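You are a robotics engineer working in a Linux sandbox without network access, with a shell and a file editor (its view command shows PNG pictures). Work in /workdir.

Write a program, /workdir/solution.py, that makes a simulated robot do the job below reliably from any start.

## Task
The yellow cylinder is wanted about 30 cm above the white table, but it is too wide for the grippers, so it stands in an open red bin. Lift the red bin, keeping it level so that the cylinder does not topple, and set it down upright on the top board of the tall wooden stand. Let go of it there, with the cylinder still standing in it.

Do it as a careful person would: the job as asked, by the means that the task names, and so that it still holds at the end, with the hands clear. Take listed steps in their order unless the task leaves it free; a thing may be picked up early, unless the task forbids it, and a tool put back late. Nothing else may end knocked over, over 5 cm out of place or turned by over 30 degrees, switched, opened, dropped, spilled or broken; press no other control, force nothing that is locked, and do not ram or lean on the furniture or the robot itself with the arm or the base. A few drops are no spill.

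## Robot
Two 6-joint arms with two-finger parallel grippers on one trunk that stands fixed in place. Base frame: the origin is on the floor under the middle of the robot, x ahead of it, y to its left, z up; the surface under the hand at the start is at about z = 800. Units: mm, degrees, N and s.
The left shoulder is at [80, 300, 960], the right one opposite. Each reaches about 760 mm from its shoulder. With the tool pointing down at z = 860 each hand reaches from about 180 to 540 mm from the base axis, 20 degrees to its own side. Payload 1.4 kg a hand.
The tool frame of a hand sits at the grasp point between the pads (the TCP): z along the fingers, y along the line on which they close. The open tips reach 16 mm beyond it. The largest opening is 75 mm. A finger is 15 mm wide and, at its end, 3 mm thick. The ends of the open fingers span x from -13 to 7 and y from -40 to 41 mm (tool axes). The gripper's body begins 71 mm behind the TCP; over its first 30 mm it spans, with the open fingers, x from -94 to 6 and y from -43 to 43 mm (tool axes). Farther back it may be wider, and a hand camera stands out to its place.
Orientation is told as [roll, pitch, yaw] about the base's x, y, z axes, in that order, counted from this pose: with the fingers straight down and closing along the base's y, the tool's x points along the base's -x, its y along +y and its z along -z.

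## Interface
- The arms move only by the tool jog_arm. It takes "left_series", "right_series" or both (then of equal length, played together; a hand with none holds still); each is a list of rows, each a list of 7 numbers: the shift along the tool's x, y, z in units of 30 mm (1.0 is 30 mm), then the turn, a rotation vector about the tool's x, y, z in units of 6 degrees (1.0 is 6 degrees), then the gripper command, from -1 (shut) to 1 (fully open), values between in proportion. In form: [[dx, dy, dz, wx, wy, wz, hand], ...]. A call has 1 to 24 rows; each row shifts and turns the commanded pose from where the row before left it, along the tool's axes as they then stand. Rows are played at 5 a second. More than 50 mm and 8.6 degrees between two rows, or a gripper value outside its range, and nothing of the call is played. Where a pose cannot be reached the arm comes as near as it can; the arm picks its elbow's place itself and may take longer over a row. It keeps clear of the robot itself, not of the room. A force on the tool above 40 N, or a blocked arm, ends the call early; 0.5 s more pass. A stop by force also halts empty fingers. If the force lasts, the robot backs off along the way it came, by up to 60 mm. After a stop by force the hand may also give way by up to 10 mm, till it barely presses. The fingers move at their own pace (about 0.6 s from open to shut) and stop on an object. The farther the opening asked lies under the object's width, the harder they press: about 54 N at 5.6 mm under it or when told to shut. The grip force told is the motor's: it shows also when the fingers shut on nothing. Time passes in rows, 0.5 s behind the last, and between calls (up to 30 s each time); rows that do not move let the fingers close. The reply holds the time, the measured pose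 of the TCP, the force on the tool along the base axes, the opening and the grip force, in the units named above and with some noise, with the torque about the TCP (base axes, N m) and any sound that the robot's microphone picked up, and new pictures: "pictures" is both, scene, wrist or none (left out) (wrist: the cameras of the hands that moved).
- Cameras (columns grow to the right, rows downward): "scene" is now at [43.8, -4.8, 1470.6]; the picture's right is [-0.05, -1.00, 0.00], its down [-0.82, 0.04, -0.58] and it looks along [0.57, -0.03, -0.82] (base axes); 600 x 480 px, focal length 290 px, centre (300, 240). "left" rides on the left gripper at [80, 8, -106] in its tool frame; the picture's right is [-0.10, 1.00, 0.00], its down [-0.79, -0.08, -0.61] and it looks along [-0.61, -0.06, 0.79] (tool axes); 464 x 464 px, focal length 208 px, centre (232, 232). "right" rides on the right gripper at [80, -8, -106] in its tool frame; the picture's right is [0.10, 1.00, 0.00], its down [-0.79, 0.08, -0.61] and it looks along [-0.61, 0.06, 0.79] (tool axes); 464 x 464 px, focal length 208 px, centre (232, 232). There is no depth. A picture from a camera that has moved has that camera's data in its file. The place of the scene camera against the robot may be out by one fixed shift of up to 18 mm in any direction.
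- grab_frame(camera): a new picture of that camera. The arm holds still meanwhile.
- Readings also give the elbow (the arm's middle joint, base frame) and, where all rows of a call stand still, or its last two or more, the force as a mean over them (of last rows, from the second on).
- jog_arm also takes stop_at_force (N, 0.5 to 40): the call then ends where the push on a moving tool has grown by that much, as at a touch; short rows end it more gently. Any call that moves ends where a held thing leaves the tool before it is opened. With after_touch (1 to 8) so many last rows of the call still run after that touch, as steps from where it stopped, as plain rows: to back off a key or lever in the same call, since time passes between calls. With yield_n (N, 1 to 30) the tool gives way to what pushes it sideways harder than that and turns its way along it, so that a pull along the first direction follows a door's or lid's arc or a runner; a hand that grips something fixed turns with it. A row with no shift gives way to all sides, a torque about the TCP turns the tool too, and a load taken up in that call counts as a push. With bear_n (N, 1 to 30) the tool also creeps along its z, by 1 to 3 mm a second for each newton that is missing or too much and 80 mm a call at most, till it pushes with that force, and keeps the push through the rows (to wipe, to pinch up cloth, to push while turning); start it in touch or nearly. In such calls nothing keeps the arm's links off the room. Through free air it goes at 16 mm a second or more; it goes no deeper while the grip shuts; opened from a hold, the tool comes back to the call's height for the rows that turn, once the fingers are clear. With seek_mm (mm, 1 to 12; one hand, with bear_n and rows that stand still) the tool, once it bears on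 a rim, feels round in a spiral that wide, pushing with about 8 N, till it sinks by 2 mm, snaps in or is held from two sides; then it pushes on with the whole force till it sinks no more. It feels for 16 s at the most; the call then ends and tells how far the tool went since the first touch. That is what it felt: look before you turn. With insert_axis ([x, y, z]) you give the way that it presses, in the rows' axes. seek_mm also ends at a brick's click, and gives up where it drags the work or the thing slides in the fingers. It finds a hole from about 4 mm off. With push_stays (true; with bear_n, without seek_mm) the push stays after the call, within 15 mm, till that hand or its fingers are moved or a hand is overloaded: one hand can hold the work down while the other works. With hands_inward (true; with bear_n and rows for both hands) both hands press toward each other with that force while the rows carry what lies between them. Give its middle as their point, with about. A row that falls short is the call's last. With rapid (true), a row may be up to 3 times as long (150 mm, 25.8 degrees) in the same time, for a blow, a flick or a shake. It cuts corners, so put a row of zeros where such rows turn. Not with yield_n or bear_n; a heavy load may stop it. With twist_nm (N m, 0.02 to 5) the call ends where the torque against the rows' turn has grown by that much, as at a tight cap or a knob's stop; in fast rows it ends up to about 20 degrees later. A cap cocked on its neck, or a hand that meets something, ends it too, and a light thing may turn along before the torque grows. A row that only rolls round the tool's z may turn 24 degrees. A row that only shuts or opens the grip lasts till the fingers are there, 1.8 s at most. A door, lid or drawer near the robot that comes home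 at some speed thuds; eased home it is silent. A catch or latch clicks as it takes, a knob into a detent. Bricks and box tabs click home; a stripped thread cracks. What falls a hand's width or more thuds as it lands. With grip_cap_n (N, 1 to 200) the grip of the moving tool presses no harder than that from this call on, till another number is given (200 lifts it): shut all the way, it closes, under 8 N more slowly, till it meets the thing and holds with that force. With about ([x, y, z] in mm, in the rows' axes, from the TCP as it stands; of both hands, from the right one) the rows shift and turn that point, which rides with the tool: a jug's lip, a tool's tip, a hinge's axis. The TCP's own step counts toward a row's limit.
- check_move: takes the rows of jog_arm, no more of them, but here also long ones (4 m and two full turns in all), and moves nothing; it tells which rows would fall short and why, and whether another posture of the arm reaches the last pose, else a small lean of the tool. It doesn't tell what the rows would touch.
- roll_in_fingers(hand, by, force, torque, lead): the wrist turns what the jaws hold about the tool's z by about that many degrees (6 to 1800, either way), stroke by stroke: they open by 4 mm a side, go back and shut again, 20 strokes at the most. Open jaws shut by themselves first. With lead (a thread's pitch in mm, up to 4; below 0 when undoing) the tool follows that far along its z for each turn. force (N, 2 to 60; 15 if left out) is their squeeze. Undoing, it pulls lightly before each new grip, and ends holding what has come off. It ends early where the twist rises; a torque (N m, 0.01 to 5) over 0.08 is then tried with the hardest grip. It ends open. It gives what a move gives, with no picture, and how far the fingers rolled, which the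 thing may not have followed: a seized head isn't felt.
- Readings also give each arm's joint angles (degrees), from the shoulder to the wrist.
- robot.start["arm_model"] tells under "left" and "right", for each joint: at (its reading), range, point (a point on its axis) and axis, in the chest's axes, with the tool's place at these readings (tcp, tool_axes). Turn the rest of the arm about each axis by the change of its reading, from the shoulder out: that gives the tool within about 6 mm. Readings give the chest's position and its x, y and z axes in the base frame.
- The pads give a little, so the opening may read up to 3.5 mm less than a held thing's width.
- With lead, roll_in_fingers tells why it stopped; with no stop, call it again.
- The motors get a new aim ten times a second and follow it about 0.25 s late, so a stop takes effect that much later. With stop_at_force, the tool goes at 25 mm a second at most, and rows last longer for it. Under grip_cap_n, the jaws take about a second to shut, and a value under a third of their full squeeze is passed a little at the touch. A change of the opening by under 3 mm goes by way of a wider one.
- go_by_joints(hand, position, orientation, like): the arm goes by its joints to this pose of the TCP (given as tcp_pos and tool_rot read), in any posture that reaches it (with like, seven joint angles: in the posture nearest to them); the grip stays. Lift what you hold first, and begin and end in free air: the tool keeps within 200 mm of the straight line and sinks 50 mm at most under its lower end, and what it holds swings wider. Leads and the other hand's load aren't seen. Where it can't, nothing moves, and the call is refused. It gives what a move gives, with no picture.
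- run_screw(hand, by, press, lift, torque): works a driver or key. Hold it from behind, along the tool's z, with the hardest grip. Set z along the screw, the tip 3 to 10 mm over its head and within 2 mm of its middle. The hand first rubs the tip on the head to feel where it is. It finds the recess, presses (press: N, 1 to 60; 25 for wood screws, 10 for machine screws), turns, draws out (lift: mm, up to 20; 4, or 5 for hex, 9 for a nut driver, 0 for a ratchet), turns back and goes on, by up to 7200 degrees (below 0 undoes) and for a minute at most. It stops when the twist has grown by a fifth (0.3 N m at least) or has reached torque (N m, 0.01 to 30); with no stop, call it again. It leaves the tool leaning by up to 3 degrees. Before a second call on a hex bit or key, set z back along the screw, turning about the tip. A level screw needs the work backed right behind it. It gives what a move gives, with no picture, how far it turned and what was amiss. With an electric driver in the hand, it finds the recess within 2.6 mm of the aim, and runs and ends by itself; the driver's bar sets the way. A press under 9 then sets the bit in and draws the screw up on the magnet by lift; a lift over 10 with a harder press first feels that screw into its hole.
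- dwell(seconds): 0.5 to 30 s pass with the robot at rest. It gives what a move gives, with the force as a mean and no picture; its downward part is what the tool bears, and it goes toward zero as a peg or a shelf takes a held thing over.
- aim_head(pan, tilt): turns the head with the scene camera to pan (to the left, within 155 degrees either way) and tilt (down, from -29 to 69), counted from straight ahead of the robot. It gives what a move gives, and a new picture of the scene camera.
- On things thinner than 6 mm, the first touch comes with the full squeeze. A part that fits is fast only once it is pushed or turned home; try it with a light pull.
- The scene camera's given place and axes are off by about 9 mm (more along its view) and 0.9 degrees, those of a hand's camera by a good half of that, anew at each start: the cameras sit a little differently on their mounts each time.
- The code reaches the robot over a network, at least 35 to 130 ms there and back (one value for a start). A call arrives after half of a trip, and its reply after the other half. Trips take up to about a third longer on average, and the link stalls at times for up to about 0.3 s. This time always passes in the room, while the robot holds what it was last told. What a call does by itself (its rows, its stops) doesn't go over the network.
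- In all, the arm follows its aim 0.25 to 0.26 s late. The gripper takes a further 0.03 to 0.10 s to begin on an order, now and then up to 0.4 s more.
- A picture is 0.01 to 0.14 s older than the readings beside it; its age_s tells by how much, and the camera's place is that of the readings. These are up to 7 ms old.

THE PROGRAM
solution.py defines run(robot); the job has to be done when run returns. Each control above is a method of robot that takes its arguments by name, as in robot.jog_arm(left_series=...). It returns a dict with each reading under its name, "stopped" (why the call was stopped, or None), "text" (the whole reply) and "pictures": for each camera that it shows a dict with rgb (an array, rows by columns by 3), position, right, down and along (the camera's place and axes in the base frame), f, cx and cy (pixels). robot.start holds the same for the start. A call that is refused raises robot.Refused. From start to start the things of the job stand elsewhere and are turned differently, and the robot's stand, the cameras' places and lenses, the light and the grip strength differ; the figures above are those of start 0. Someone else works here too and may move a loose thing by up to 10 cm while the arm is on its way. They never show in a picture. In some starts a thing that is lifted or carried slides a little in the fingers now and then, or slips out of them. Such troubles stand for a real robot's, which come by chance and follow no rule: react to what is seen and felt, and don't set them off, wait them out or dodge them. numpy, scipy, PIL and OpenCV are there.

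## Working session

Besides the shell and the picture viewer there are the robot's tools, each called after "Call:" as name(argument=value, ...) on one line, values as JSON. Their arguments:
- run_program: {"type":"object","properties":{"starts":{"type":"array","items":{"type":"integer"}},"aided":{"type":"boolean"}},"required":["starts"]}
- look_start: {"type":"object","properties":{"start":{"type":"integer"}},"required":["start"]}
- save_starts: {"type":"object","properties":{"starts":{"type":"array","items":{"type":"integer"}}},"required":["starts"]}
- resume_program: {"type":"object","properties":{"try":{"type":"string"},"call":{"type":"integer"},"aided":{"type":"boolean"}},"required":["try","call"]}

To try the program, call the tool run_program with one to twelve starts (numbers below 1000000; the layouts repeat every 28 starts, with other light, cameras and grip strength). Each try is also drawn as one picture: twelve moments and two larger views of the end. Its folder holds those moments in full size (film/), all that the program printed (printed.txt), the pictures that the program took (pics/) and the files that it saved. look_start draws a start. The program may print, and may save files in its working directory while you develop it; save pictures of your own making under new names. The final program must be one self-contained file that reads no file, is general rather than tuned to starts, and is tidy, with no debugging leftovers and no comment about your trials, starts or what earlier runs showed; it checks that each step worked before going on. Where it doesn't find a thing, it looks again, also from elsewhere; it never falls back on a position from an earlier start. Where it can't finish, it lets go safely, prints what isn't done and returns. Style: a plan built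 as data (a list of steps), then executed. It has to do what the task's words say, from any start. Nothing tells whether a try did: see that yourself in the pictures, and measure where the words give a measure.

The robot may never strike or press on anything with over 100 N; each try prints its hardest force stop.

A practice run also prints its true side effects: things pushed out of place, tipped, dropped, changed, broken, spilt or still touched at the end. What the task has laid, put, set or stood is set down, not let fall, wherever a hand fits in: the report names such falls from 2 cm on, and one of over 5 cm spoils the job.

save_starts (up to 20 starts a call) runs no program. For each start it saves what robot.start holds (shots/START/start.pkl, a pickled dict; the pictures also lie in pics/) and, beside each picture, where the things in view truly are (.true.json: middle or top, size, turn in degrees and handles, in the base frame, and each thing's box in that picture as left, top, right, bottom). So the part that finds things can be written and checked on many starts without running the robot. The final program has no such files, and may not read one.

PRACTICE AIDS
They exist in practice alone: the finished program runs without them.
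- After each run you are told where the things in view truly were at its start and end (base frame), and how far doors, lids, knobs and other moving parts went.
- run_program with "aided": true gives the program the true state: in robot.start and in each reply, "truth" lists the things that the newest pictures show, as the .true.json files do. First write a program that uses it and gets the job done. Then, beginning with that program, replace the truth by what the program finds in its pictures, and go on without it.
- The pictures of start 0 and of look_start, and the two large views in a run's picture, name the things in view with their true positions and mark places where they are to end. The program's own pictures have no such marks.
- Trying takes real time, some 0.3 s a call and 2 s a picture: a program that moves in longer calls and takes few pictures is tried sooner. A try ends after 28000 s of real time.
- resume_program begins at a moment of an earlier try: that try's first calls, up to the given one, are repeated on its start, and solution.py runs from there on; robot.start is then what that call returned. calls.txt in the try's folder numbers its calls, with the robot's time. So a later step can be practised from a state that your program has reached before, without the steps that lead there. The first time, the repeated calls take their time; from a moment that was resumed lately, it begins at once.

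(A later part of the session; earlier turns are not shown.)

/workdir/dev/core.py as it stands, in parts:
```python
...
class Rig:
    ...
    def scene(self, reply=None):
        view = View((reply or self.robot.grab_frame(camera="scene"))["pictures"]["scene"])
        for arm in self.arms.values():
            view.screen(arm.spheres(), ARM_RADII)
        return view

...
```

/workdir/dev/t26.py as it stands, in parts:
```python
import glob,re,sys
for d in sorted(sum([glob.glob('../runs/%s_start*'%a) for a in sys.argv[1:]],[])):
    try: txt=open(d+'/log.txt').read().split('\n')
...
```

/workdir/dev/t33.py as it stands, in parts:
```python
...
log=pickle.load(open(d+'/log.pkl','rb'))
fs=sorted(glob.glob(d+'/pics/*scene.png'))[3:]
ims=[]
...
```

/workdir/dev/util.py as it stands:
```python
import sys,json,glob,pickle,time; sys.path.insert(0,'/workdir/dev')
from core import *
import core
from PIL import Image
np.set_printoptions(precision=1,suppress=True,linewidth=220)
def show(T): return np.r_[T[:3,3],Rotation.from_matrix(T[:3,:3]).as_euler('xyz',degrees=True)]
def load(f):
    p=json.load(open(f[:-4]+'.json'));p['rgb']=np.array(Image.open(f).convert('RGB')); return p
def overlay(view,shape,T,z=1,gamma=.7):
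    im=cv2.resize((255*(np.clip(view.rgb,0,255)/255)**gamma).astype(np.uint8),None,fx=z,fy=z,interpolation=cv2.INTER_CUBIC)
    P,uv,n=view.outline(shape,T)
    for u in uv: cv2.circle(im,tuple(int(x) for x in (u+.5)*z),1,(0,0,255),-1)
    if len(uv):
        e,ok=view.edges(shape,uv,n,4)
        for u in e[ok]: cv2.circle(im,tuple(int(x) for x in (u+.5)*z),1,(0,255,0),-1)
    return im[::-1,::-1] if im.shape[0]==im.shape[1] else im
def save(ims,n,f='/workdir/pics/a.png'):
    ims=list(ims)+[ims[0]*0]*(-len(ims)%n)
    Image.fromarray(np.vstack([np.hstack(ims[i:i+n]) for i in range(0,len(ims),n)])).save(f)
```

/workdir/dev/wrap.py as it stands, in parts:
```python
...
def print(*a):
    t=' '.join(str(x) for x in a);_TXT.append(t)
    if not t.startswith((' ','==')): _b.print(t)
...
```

Call:
run_program(starts=[30,42,11,39,36,27,34,47], aided=true)

```text
start 30: the program ran to its end; ended at 84 s after 49 calls; force stops 0; side effects: none; picture: runs/035_start30/film.png
truly, at the start (base frame, mm): parts bin middle [339.0, 130.0, 862.0], turned -90.0 degrees; top of the tall wooden stand top [409.0, -170.0, 1100.0], turned -90.0 degrees; green octagonal prism middle [389.0, 400.0, 870.0], turned -90.0 degrees; tall wooden stand middle [409.0, -170.0, 950.0], turned -90.0 degrees; yellow cylinder middle [339.0, 130.0, 900.0], turned -90.0 degrees
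truly, at the end (base frame, mm): parts bin middle [401.0, -164.0, 1162.0], turned -82.0 degrees; green octagonal prism middle [389.0, 400.0, 870.0], turned -90.0 degrees; tall wooden stand middle [409.0, -170.0, 950.0], turned -90.0 degrees; yellow cylinder middle [401.0, -165.0, 1200.0], turned -82.0 degrees; upper clamp knob middle [339.0, -695.0, 1109.0], turned to 0.0 degrees (shut 0.0, open 180.0)
truly, parts that move: upper clamp knob turns from 0 (shut) to 180 (open) degrees: 0 at the start, 0 to 0 on the way, 0 at the end
GRIP right [-73. -53.] 5.0 6.6
Done: the bin stands on the top board with the cylinder upright in it.
tilts [1, 1, 0, 1, 1, 2, 0, 1, 1] pitch [53, 54, 54, 54, 53, 53, 54, 53, 54] gz [93, 92, 93, 95, 91, 91, 92, 92, 93] grip 51.1

start 42: the program ran to its end; ended at 104 s after 90 calls; force stops 0; side effects: none; picture: runs/035_start42/film.png
truly, at the start (base frame, mm): parts bin middle [407.0, 130.0, 862.0], turned -90.0 degrees; top of the tall wooden stand top [477.0, -170.0, 1100.0], turned -90.0 degrees; green octagonal prism middle [457.0, 400.0, 870.0], turned -90.0 degrees; tall wooden stand middle [477.0, -170.0, 950.0], turned -90.0 degrees; yellow cylinder middle [407.0, 130.0, 900.0], turned -90.0 degrees
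truly, at the end (base frame, mm): parts bin middle [471.0, -170.0, 1162.0], turned -89.0 degrees; green octagonal prism middle [457.0, 400.0, 870.0], turned -90.0 degrees; tall wooden stand middle [477.0, -170.0, 950.0], turned -90.0 degrees; yellow cylinder middle [472.0, -171.0, 1200.0], turned -90.0 degrees; upper clamp knob middle [389.0, -695.0, 1109.0], turned to 0.0 degrees (shut 0.0, open 180.0)
truly, parts that move: upper clamp knob turns from 0 (shut) to 180 (open) degrees: 0 at the start, 0 to 0 on the way, 0 at the end
GRIP right [-73. -59.] 0.0 0.0
Done: the bin stands on the top board with the cylinder upright in it.
tilts [0, 1, 1, 1, 1, 0, 1, 1, 1] pitch [59, 59, 59, 59, 59, 59, 59, 59, 59] gz [91, 91, 91, 91, 91, 91, 91, 91, 91] grip 52.2

start 11: the program ran to its end; ended at 167 s after 149 calls; force stops 0; side effects: none; picture: runs/035_start11/film.png
truly, at the start (base frame, mm): parts bin middle [550.0, 216.0, 862.0], turned -90.0 degrees; top of the tall wooden stand top [620.0, -84.0, 1100.0], turned -90.0 degrees; yellow cylinder middle [550.0, 216.0, 900.0], turned -90.0 degrees; green octagonal prism middle [600.0, 486.0, 870.0], turned -90.0 degrees; tall wooden stand middle [620.0, -84.0, 950.0], turned -90.0 degrees
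truly, at the end (base frame, mm): parts bin middle [606.0, -80.0, 1162.0], turned -80.0 degrees; upper clamp knob middle [439.0, -645.0, 1109.0], turned to 0.0 degrees (shut 0.0, open 180.0)
truly, parts that move: upper clamp knob turns from 0 (shut) to 180 (open) degrees: 0 at the start, 0 to 0 on the way, 0 at the end
GRIP right [-73. -77.] 5.0 3.4
Could not carry the bin over the board: the right arm stopped (right hand): the held thing left the tool; the commanded pose is now the measured one.
GRIP right [-73. -77.] 0.0 3.4
Done: the bin stands on the top board with the cylinder upright in it.
tilts [2, 3, 0, 1, 4, 1, 0, 2, 1, 1, 1, 1, 0] pitch [77, 77, 77, 79, 77, 77, 77, 79, 79, 79, 80, 79, 79] gz [103, 102, 103, 101, 99, 99, 99, 100, 100, 100, 100, 100, 100] grip 53.0

start 39: the program ran to its end; ended at 104 s after 99 calls; force stops 0; side effects: none; picture: runs/035_start39/film.png
truly, at the start (base frame, mm): parts bin middle [550.0, 216.0, 862.0], turned -90.0 degrees; top of the tall wooden stand top [620.0, -84.0, 1100.0], turned -90.0 degrees; yellow cylinder middle [550.0, 216.0, 900.0], turned -90.0 degrees; green octagonal prism middle [600.0, 486.0, 870.0], turned -90.0 degrees; tall wooden stand middle [620.0, -84.0, 950.0], turned -90.0 degrees
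truly, at the end (base frame, mm): parts bin middle [615.0, -77.0, 1162.0], turned -85.0 degrees; upper clamp knob middle [439.0, -645.0, 1109.0], turned to 0.0 degrees (shut 0.0, open 180.0)
truly, parts that move: upper clamp knob turns from 0 (shut) to 180 (open) degrees: 0 at the start, 0 to 0 on the way, 0 at the end
GRIP right [-73. -80.] 0.0 3.7
Done: the bin stands on the top board with the cylinder upright in it.
tilts [1, 1, 1, 2, 2, 1, 6, 1, 1] pitch [80, 81, 81, 82, 84, 85, 90, 90, 90] gz [105, 105, 105, 106, 107, 107, 108, 108, 109] grip 53.2

start 36: the program ran to its end; ended at 79 s after 49 calls; force stops 0; side effects: none; picture: runs/035_start36/film.png
truly, at the start (base frame, mm): parts bin middle [450.0, 228.0, 862.0], turned -90.0 degrees; top of the tall wooden stand top [520.0, -72.0, 1100.0], turned -90.0 degrees; yellow cylinder middle [450.0, 228.0, 900.0], turned -90.0 degrees; tall wooden stand middle [520.0, -72.0, 950.0], turned -90.0 degrees; green octagonal prism middle [500.0, 498.0, 870.0], turned -90.0 degrees
truly, at the end (base frame, mm): parts bin middle [513.0, -69.0, 1162.0], turned -87.0 degrees; green octagonal prism middle [500.0, 498.0, 870.0], turned -90.0 degrees; upper clamp knob middle [339.0, -745.0, 1109.0], turned to 0.0 degrees (shut 0.0, open 180.0); tall wooden stand middle [520.0, -72.0, 950.0], turned -90.0 degrees
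truly, parts that move: upper clamp knob turns from 0 (shut) to 180 (open) degrees: 0 at the start, 0 to 0 on the way, 0 at the end
GRIP right [-73. -68.] 0.0 0.8
Done: the bin stands on the top board with the cylinder upright in it.
tilts [1, 1, 0, 1, 1, 4, 1, 0, 1] pitch [68, 68, 68, 68, 68, 73, 73, 73, 72] gz [95, 95, 95, 96, 95, 96, 100, 101, 97] grip 55.0

start 27: the program ran to its end; ended at 86 s after 49 calls; force stops 0; side effects: none; picture: runs/035_start27/film.png
truly, at the start (base frame, mm): parts bin middle [379.0, 180.0, 862.0], turned -90.0 degrees; top of the tall wooden stand top [449.0, -120.0, 1100.0], turned -90.0 degrees; green octagonal prism middle [429.0, 450.0, 870.0], turned -90.0 degrees; tall wooden stand middle [449.0, -120.0, 950.0], turned -90.0 degrees; yellow cylinder middle [379.0, 180.0, 900.0], turned -90.0 degrees
truly, at the end (base frame, mm): parts bin middle [444.0, -118.0, 1162.0], turned -77.0 degrees; upper clamp knob middle [339.0, -645.0, 1109.0], turned to 0.0 degrees (shut 0.0, open 180.0); green octagonal prism middle [429.0, 450.0, 870.0], turned -90.0 degrees; tall wooden stand middle [449.0, -120.0, 950.0], turned -90.0 degrees; yellow cylinder middle [445.0, -119.0, 1200.0], turned -78.0 degrees
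truly, parts that move: upper clamp knob turns from 0 (shut) to 180 (open) degrees: 0 at the start, 0 to 0 on the way, 0 at the end
GRIP right [-73. -59.] 10.0 5.2
Done: the bin stands on the top board with the cylinder upright in it.
tilts [0, 1, 1, 0, 1, 0, 1, 1, 1] pitch [59, 59, 59, 59, 59, 59, 59, 59, 59] gz [92, 93, 93, 93, 93, 93, 93, 93, 93] grip 58.5

start 34: the program ran to its end; ended at 75 s after 48 calls; force stops 0; side effects: none; picture: runs/035_start34/film.png
truly, at the start (base frame, mm): parts bin middle [500.0, 57.0, 862.0], turned -90.0 degrees; top of the tall wooden stand top [570.0, -243.0, 1100.0], turned -90.0 degrees; green octagonal prism middle [550.0, 327.0, 870.0], turned -90.0 degrees; yellow cylinder middle [500.0, 57.0, 900.0], turned -90.0 degrees; tall wooden stand middle [570.0, -243.0, 950.0], turned -90.0 degrees; upper clamp knob middle [389.0, -645.0, 1109.0], turned to 0.0 degrees (shut 0.0, open 180.0)
truly, at the end (base frame, mm): parts bin middle [566.0, -239.0, 1162.0], turned -91.0 degrees; top of the tall wooden stand top [570.0, -243.0, 1100.0], turned -90.0 degrees; upper clamp knob middle [389.0, -645.0, 1109.0], turned to 0.0 degrees (shut 0.0, open 180.0); tall wooden stand middle [570.0, -243.0, 950.0], turned -90.0 degrees; yellow cylinder middle [567.0, -239.0, 1200.0], turned -91.0 degrees; green octagonal prism middle [550.0, 327.0, 870.0], turned -90.0 degrees
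truly, parts that move: upper clamp knob turns from 0 (shut) to 180 (open) degrees: 0 at the start, 0 to 0 on the way, 0 at the end
GRIP right [-73. -68.] -5.0 0.9
Done: the bin stands on the top board with the cylinder upright in it.
tilts [1, 1, 1, 0, 0, 1, 1, 1, 1] pitch [68, 68, 68, 68, 68, 68, 68, 68, 68] gz [93, 93, 94, 93, 93, 93, 93, 93, 93] grip 52.1

start 47: the program ran to its end; ended at 83 s after 47 calls; force stops 0; side effects: none; picture: runs/035_start47/film.png
truly, at the start (base frame, mm): parts bin middle [500.0, 96.0, 862.0], turned -90.0 degrees; top of the tall wooden stand top [570.0, -204.0, 1100.0], turned -90.0 degrees; green octagonal prism middle [550.0, 366.0, 870.0], turned -90.0 degrees; yellow cylinder middle [500.0, 96.0, 900.0], turned -90.0 degrees; tall wooden stand middle [570.0, -204.0, 950.0], turned -90.0 degrees
truly, at the end (base frame, mm): parts bin middle [558.0, -197.0, 1162.0], turned -87.0 degrees; upper clamp knob middle [389.0, -695.0, 1109.0], turned to 0.0 degrees (shut 0.0, open 180.0); tall wooden stand middle [570.0, -204.0, 950.0], turned -90.0 degrees; yellow cylinder middle [558.0, -199.0, 1200.0], turned -87.0 degrees; green octagonal prism middle [550.0, 366.0, 870.0], turned -90.0 degrees
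truly, parts that move: upper clamp knob turns from 0 (shut) to 180 (open) degrees: 0 at the start, 0 to 0 on the way, 0 at the end
GRIP right [-73. -68.] 0.0 0.7
Done: the bin stands on the top board with the cylinder upright in it.
tilts [0, 1, 0, 0, 2, 1, 4, 1, 1] pitch [68, 68, 68, 69, 70, 70, 73, 73, 74] gz [93, 94, 94, 94, 95, 95, 96, 95, 96] grip 52.8
```

```bash
cd /workdir; cp dev/core.py solution.py; cp dev/core.py dev/core_v6.py; python - <<'E'
import ast,re
s=open('solution.py').read();t=ast.parse(s)
names=set()
for n in ast.walk(t):
    if isinstance(n,(ast.FunctionDef,ast.ClassDef)): names.add(n.name)
    if isinstance(n,ast.Name) and isinstance(n.ctx,ast.Store): names.add(n.id)
    if isinstance(n,ast.Attribute) and isinstance(n.ctx,ast.Store): names.add(n.attr)
    if isinstance(n,ast.alias): names.add(n.asname or n.name)
print('used once:',[n for n in names if len(re.findall(r'\b'+n+r'\b',s))<2])
print('longest line',max(map(len,s.split('\n'))))
print([w for w in ('truth','open(','pickle','sleep','dwell') if w in s])
E
grep -n "#" solution.py | grep -v -- "# --"
```

```text
used once: ['run']
longest line 118
[]
16:CLUTTER_Z = TABLE_Z + 145  # hands travel above whatever else stands on the table
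18:WALLS = {"left": 1, "right": -1}  # each hand takes the bin's wall on its own side
20:HOVER, CARRY_HEIGHT = 30.0, 50.0  # of the bin over its place
21:SEEN, CLEARLY_SEEN = 0.33, 0.55  # the least scores of a fit
365:SHOULDER_REACH = 110.0  # the hand's camera comes no nearer to the shoulder
368:JOINT_SAG = np.array([0, 4.2, 3.5, 25.0, 26.0, 23.0]) / 1000  # degrees per mm of the bin's lever
369:JOINT_LAG = np.array([0.15, 0.45, 0.35, 0.45, 0.3, 0.25])  # degrees that friction holds a joint back
370:FAR_SAG, SAG_AT_MOST = 70.0, 100.0  # of the loaded tool below its aim
658:        height = max(93, 1.7 * pitch - 30)  # a flat hand grips higher, to keep its camera off the table
689:        self.bin = self.stand = None  # poses as the scene camera sees them
690:        self.others = []  # other things on the table, as obstacles
692:        self.origin = None  # where the bin is picked up
693:        self.hold = None  # the tool in the bin's frame, while the hand is at the bin
694:        self.load = 0.0  # the share of the bin's weight that the arm bears
696:        self.in_sight = False  # whether the scene camera's latest picture showed the held bin
697:        self.misreading = np.zeros(6)  # from where the readings put the held bin to where it is seen
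751:                if score < CLEARLY_SEEN:  # a partly hidden bin shows its direction, but not its distance
860:        # The hand hides a part of the bin, so its distance is taken from its known height.
```

View /workdir/runs/035_start11/film.png

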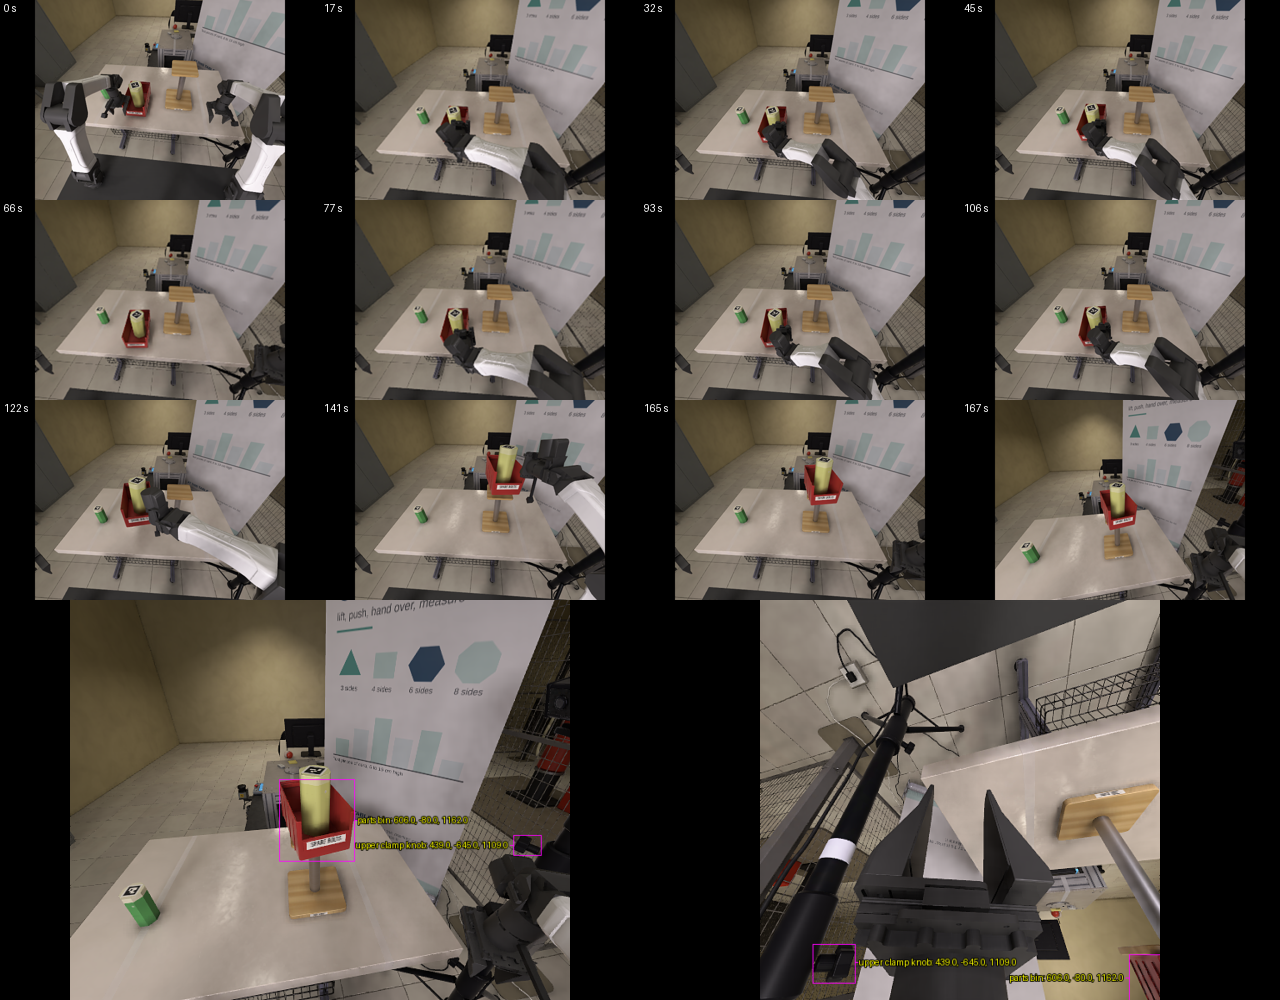

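Call:
run_program(starts=[53,54,55,56,57,58,59,60,61,62,63,64])

```text
start 53: the program ran to its end; ended at 215 s after 185 calls; force stops 0; side effects: none; picture: runs/036_start53/film.png
truly, at the start (base frame, mm): parts bin middle [550.0, 2.0, 862.0], turned -90.0 degrees; top of the tall wooden stand top [620.0, -298.0, 1100.0], turned -90.0 degrees; green octagonal prism middle [600.0, 272.0, 870.0], turned -90.0 degrees; tall wooden stand middle [620.0, -298.0, 950.0], turned -90.0 degrees; yellow cylinder middle [550.0, 2.0, 900.0], turned -90.0 degrees
truly, at the end (base frame, mm): parts bin middle [612.0, -293.0, 1162.0], turned -90.0 degrees; top of the tall wooden stand top [620.0, -298.0, 1100.0], turned -90.0 degrees; upper clamp knob middle [439.0, -645.0, 1109.0], turned to 0.0 degrees (shut 0.0, open 180.0); tall wooden stand middle [620.0, -298.0, 950.0], turned -90.0 degrees
truly, parts that move: upper clamp knob turns from 0 (shut) to 180 (open) degrees: 0 at the start, 0 to 0 on the way, 0 at the end; camera swivel turns from -75 (shut) to 30 (open) degrees: -0 at the start, -0 to -0 on the way, -0 at the end; depth camera turns from 0 (shut) to 35 (open) degrees: 20 at the start, 20 to 20 on the way, 20 at the end
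Could not carry the bin over the board: the right arm stopped (right hand): the held thing left the tool; the commanded pose is now the measured one.
Could not carry the bin over the board: the bin has slid down to the fingertips.
Could not carry the bin back: the right arm stopped (right hand): the held thing left the tool; the commanded pose is now the measured one.
Done: the bin stands on the top board with the cylinder upright in it.

start 54: the program ran to its end; ended at 77 s after 49 calls; force stops 0; side effects: none; picture: runs/036_start54/film.png
truly, at the start (base frame, mm): parts bin middle [379.0, 180.0, 862.0], turned -90.0 degrees; top of the tall wooden stand top [449.0, -120.0, 1100.0], turned -90.0 degrees; green octagonal prism middle [429.0, 450.0, 870.0], turned -90.0 degrees; tall wooden stand middle [449.0, -120.0, 950.0], turned -90.0 degrees; yellow cylinder middle [379.0, 180.0, 900.0], turned -90.0 degrees
truly, at the end (base frame, mm): parts bin middle [446.0, -118.0, 1162.0], turned -80.0 degrees; upper clamp knob middle [339.0, -645.0, 1109.0], turned to 0.0 degrees (shut 0.0, open 180.0); green octagonal prism middle [429.0, 450.0, 870.0], turned -90.0 degrees; tall wooden stand middle [449.0, -120.0, 950.0], turned -90.0 degrees; yellow cylinder middle [448.0, -119.0, 1200.0], turned -81.0 degrees
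truly, parts that move: upper clamp knob turns from 0 (shut) to 180 (open) degrees: 0 at the start, 0 to 0 on the way, 0 at the end
Done: the bin stands on the top board with the cylinder upright in it.

start 55: the program ran to its end; ended at 132 s after 76 calls; force stops 0; side effects: none; picture: runs/036_start55/film.png
truly, at the start (base frame, mm): parts bin middle [379.0, 180.0, 862.0], turned -90.0 degrees; top of the tall wooden stand top [449.0, -120.0, 1100.0], turned -90.0 degrees; green octagonal prism middle [429.0, 450.0, 870.0], turned -90.0 degrees; tall wooden stand middle [449.0, -120.0, 950.0], turned -90.0 degrees; yellow cylinder middle [379.0, 180.0, 900.0], turned -90.0 degrees
truly, at the end (base frame, mm): parts bin middle [441.0, -116.0, 1162.0], turned -71.0 degrees; upper clamp knob middle [339.0, -645.0, 1109.0], turned to 0.0 degrees (shut 0.0, open 180.0); green octagonal prism middle [429.0, 450.0, 870.0], turned -90.0 degrees; tall wooden stand middle [449.0, -120.0, 950.0], turned -90.0 degrees; yellow cylinder middle [438.0, -100.0, 1200.0], turned -3.0 degrees
truly, parts that move: upper clamp knob turns from 0 (shut) to 180 (open) degrees: 0 at the start, 0 to 0 on the way, 0 at the end
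Could not carry the bin over the board: the right arm stopped in row 10 (right hand): the held thing left the tool; the commanded pose is now the measured one.
Done: the bin stands on the top board with the cylinder upright in it.

start 56: the program ran to its end; ended at 78 s after 50 calls; force stops 0; side effects: none; picture: runs/036_start56/film.png
truly, at the start (base frame, mm): parts bin middle [450.0, 91.0, 862.0], turned -90.0 degrees; top of the tall wooden stand top [520.0, -209.0, 1100.0], turned -90.0 degrees; green octagonal prism middle [500.0, 361.0, 870.0], turned -90.0 degrees; tall wooden stand middle [520.0, -209.0, 950.0], turned -90.0 degrees; yellow cylinder middle [450.0, 91.0, 900.0], turned -90.0 degrees; upper clamp knob middle [339.0, -645.0, 1109.0], turned to 0.0 degrees (shut 0.0, open 180.0)
truly, at the end (base frame, mm): parts bin middle [517.0, -206.0, 1162.0], turned -87.0 degrees; top of the tall wooden stand top [520.0, -209.0, 1100.0], turned -90.0 degrees; upper clamp knob middle [339.0, -645.0, 1109.0], turned to 0.0 degrees (shut 0.0, open 180.0); tall wooden stand middle [520.0, -209.0, 950.0], turned -90.0 degrees; yellow cylinder middle [517.0, -206.0, 1200.0], turned -88.0 degrees; green octagonal prism middle [500.0, 361.0, 870.0], turned -90.0 degrees
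truly, parts that move: upper clamp knob turns from 0 (shut) to 180 (open) degrees: 0 at the start, 0 to 0 on the way, 0 at the end
Done: the bin stands on the top board with the cylinder upright in it.

start 57: the program ran to its end; ended at 85 s after 53 calls; force stops 0; side effects: none; picture: runs/036_start57/film.png
truly, at the start (base frame, mm): parts bin middle [477.0, 130.0, 862.0], turned -90.0 degrees; top of the tall wooden stand top [547.0, -170.0, 1100.0], turned -90.0 degrees; green octagonal prism middle [527.0, 400.0, 870.0], turned -90.0 degrees; yellow cylinder middle [477.0, 130.0, 900.0], turned -90.0 degrees; tall wooden stand middle [547.0, -170.0, 950.0], turned -90.0 degrees
truly, at the end (base frame, mm): parts bin middle [539.0, -165.0, 1162.0], turned -86.0 degrees; top of the tall wooden stand top [547.0, -170.0, 1100.0], turned -90.0 degrees; upper clamp knob middle [439.0, -695.0, 1109.0], turned to 0.0 degrees (shut 0.0, open 180.0); tall wooden stand middle [547.0, -170.0, 950.0], turned -90.0 degrees; green octagonal prism middle [527.0, 400.0, 870.0], turned -90.0 degrees; yellow cylinder middle [539.0, -164.0, 1200.0], turned -85.0 degrees
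truly, parts that move: upper clamp knob turns from 0 (shut) to 180 (open) degrees: 0 at the start, 0 to 0 on the way, 0 at the end
Done: the bin stands on the top board with the cylinder upright in it.

start 58: the program ran to its end; ended at 90 s after 53 calls; force stops 0; side effects: none; picture: runs/036_start58/film.png
truly, at the start (base frame, mm): parts bin middle [339.0, 130.0, 862.0], turned -90.0 degrees; top of the tall wooden stand top [409.0, -170.0, 1100.0], turned -90.0 degrees; green octagonal prism middle [389.0, 400.0, 870.0], turned -90.0 degrees; tall wooden stand middle [409.0, -170.0, 950.0], turned -90.0 degrees; yellow cylinder middle [339.0, 130.0, 900.0], turned -90.0 degrees
truly, at the end (base frame, mm): parts bin middle [405.0, -165.0, 1162.0], turned -75.0 degrees; green octagonal prism middle [389.0, 400.0, 870.0], turned -90.0 degrees; tall wooden stand middle [409.0, -170.0, 950.0], turned -90.0 degrees; yellow cylinder middle [406.0, -164.0, 1200.0], turned -76.0 degrees; upper clamp knob middle [339.0, -695.0, 1109.0], turned to 0.0 degrees (shut 0.0, open 180.0)
truly, parts that move: upper clamp knob turns from 0 (shut) to 180 (open) degrees: 0 at the start, 0 to 0 on the way, 0 at the end
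Done: the bin stands on the top board with the cylinder upright in it.

start 59: the program ran to its end; ended at 79 s after 53 calls; force stops 0; side effects: none; picture: runs/036_start59/film.png
truly, at the start (base frame, mm): parts bin middle [500.0, 368.0, 862.0], turned -90.0 degrees; top of the tall wooden stand top [570.0, 68.0, 1100.0], turned -90.0 degrees; green octagonal prism middle [550.0, 638.0, 870.0], turned -90.0 degrees; yellow cylinder middle [500.0, 368.0, 900.0], turned -90.0 degrees; tall wooden stand middle [570.0, 68.0, 950.0], turned -90.0 degrees
truly, at the end (base frame, mm): parts bin middle [564.0, 70.0, 1162.0], turned -97.0 degrees; upper clamp knob middle [389.0, -645.0, 1109.0], turned to 0.0 degrees (shut 0.0, open 180.0)
truly, parts that move: upper clamp knob turns from 0 (shut) to 180 (open) degrees: 0 at the start, 0 to 0 on the way, 0 at the end
Done: the bin stands on the top board with the cylinder upright in it.

start 60: the program ran to its end; ended at 75 s after 47 calls; force stops 0; side effects: none; picture: runs/036_start60/film.png
truly, at the start (base frame, mm): parts bin middle [549.0, 80.0, 862.0], turned -90.0 degrees; top of the tall wooden stand top [619.0, -220.0, 1100.0], turned -90.0 degrees; green octagonal prism middle [599.0, 350.0, 870.0], turned -90.0 degrees; tall wooden stand middle [619.0, -220.0, 950.0], turned -90.0 degrees; yellow cylinder middle [549.0, 80.0, 900.0], turned -90.0 degrees
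truly, at the end (base frame, mm): parts bin middle [615.0, -214.0, 1162.0], turned -91.0 degrees; upper clamp knob middle [389.0, -745.0, 1109.0], turned to 0.0 degrees (shut 0.0, open 180.0); tall wooden stand middle [619.0, -220.0, 950.0], turned -90.0 degrees
truly, parts that move: upper clamp knob turns from 0 (shut) to 180 (open) degrees: 0 at the start, 0 to 0 on the way, 0 at the end
Done: the bin stands on the top board with the cylinder upright in it.

start 61: the program ran to its end; ended at 73 s after 48 calls; force stops 0; side effects: none; picture: runs/036_start61/film.png
truly, at the start (base frame, mm): parts bin middle [450.0, -98.0, 862.0], turned -90.0 degrees; top of the tall wooden stand top [520.0, -398.0, 1100.0], turned -90.0 degrees; green octagonal prism middle [500.0, 172.0, 870.0], turned -90.0 degrees; tall wooden stand middle [520.0, -398.0, 950.0], turned -90.0 degrees; yellow cylinder middle [450.0, -98.0, 900.0], turned -90.0 degrees
truly, at the end (base frame, mm): parts bin middle [513.0, -393.0, 1162.0], turned -97.0 degrees; tall wooden stand middle [520.0, -398.0, 950.0], turned -90.0 degrees; yellow cylinder middle [513.0, -392.0, 1200.0], turned -97.0 degrees; upper clamp knob middle [339.0, -745.0, 1109.0], turned to 0.0 degrees (shut 0.0, open 180.0)
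truly, parts that move: camera swivel turns from -75 (shut) to 30 (open) degrees: -0 at the start, -0 to -0 on the way, -0 at the end; depth camera turns from 0 (shut) to 35 (open) degrees: 20 at the start, 20 to 20 on the way, 20 at the end; upper clamp knob turns from 0 (shut) to 180 (open) degrees: 0 at the start, 0 to 0 on the way, 0 at the end
Done: the bin stands on the top board with the cylinder upright in it.

start 62: the program ran to its end; ended at 115 s after 73 calls; force stops 0; side effects: none; picture: runs/036_start62/film.png
truly, at the start (base frame, mm): parts bin middle [500.0, 57.0, 862.0], turned -90.0 degrees; top of the tall wooden stand top [570.0, -243.0, 1100.0], turned -90.0 degrees; green octagonal prism middle [550.0, 327.0, 870.0], turned -90.0 degrees; yellow cylinder middle [500.0, 57.0, 900.0], turned -90.0 degrees; tall wooden stand middle [570.0, -243.0, 950.0], turned -90.0 degrees
truly, at the end (base frame, mm): parts bin middle [560.0, -237.0, 1162.0], turned -85.0 degrees; top of the tall wooden stand top [570.0, -243.0, 1100.0], turned -90.0 degrees; upper clamp knob middle [389.0, -645.0, 1109.0], turned to 0.0 degrees (shut 0.0, open 180.0); tall wooden stand middle [570.0, -243.0, 950.0], turned -90.0 degrees; yellow cylinder middle [563.0, -237.0, 1200.0], turned -85.0 degrees; green octagonal prism middle [550.0, 327.0, 870.0], turned -90.0 degrees
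truly, parts that move: upper clamp knob turns from 0 (shut) to 180 (open) degrees: 0 at the start, 0 to 0 on the way, 0 at the end
Could not lift the bin and level it: the right arm stopped in row 15 (right hand): the held thing left the tool; the commanded pose is now the measured one.
Done: the bin stands on the top board with the cylinder upright in it.

start 63: the program ran to its end; ended at 79 s after 53 calls; force stops 0; side effects: none; picture: runs/036_start63/film.png
truly, at the start (base frame, mm): parts bin middle [489.0, 180.0, 862.0], turned -90.0 degrees; top of the tall wooden stand top [559.0, -120.0, 1100.0], turned -90.0 degrees; yellow cylinder middle [489.0, 180.0, 900.0], turned -90.0 degrees; tall wooden stand middle [559.0, -120.0, 950.0], turned -90.0 degrees; green octagonal prism middle [539.0, 450.0, 870.0], turned -90.0 degrees
truly, at the end (base frame, mm): parts bin middle [553.0, -120.0, 1162.0], turned -87.0 degrees; upper clamp knob middle [439.0, -645.0, 1109.0], turned to 0.0 degrees (shut 0.0, open 180.0); green octagonal prism middle [539.0, 450.0, 870.0], turned -90.0 degrees; tall wooden stand middle [559.0, -120.0, 950.0], turned -90.0 degrees
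truly, parts that move: upper clamp knob turns from 0 (shut) to 180 (open) degrees: 0 at the start, 0 to 0 on the way, 0 at the end
Done: the bin stands on the top board with the cylinder upright in it.

start 64: the program ran to its end; ended at 76 s after 47 calls; force stops 0; side effects: none; picture: runs/036_start64/film.png
truly, at the start (base frame, mm): parts bin middle [450.0, 228.0, 862.0], turned -90.0 degrees; top of the tall wooden stand top [520.0, -72.0, 1100.0], turned -90.0 degrees; yellow cylinder middle [450.0, 228.0, 900.0], turned -90.0 degrees; tall wooden stand middle [520.0, -72.0, 950.0], turned -90.0 degrees; green octagonal prism middle [500.0, 498.0, 870.0], turned -90.0 degrees
truly, at the end (base frame, mm): parts bin middle [512.0, -69.0, 1162.0], turned -81.0 degrees; green octagonal prism middle [500.0, 498.0, 870.0], turned -90.0 degrees; upper clamp knob middle [339.0, -745.0, 1109.0], turned to 0.0 degrees (shut 0.0, open 180.0); tall wooden stand middle [520.0, -72.0, 950.0], turned -90.0 degrees
truly, parts that move: upper clamp knob turns from 0 (shut) to 180 (open) degrees: 0 at the start, 0 to 0 on the way, 0 at the end
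Done: the bin stands on the top board with the cylinder upright in it.
```

```bash
cd /workdir/dev; ls ../runs/036_start55 ../runs/036_start55/film; cat > ends.py <<'E'
from util import *
ims=[]
for d in sorted(glob.glob('../runs/%s_start*'%sys.argv[1])):
    f=sorted(glob.glob(d+'/pics/*scene.png'))[-1]
    im=np.array(Image.open(f).convert('RGB'))[110:370,200:400]
    im=cv2.resize(im,None,fx=1.6,fy=1.6,interpolation=cv2.INTER_CUBIC)
    cv2.putText(im,d.split('_')[-1],(5,22),0,.7,(255,255,0),2);ims.append(im)
save(ims,4)
E
python ends.py 036
```

```text
../runs/036_start55:
calls.txt
film
film.png
pics
printed.txt
solution.py

../runs/036_start55/film:
00_0s.png
01_16s.png
02_31s.png
03_45s.png
04_58s.png
05_69s.png
06_82s.png
07_93s.png
08_103s.png
09_115s.png
10_129s.png
11_132s.png
```

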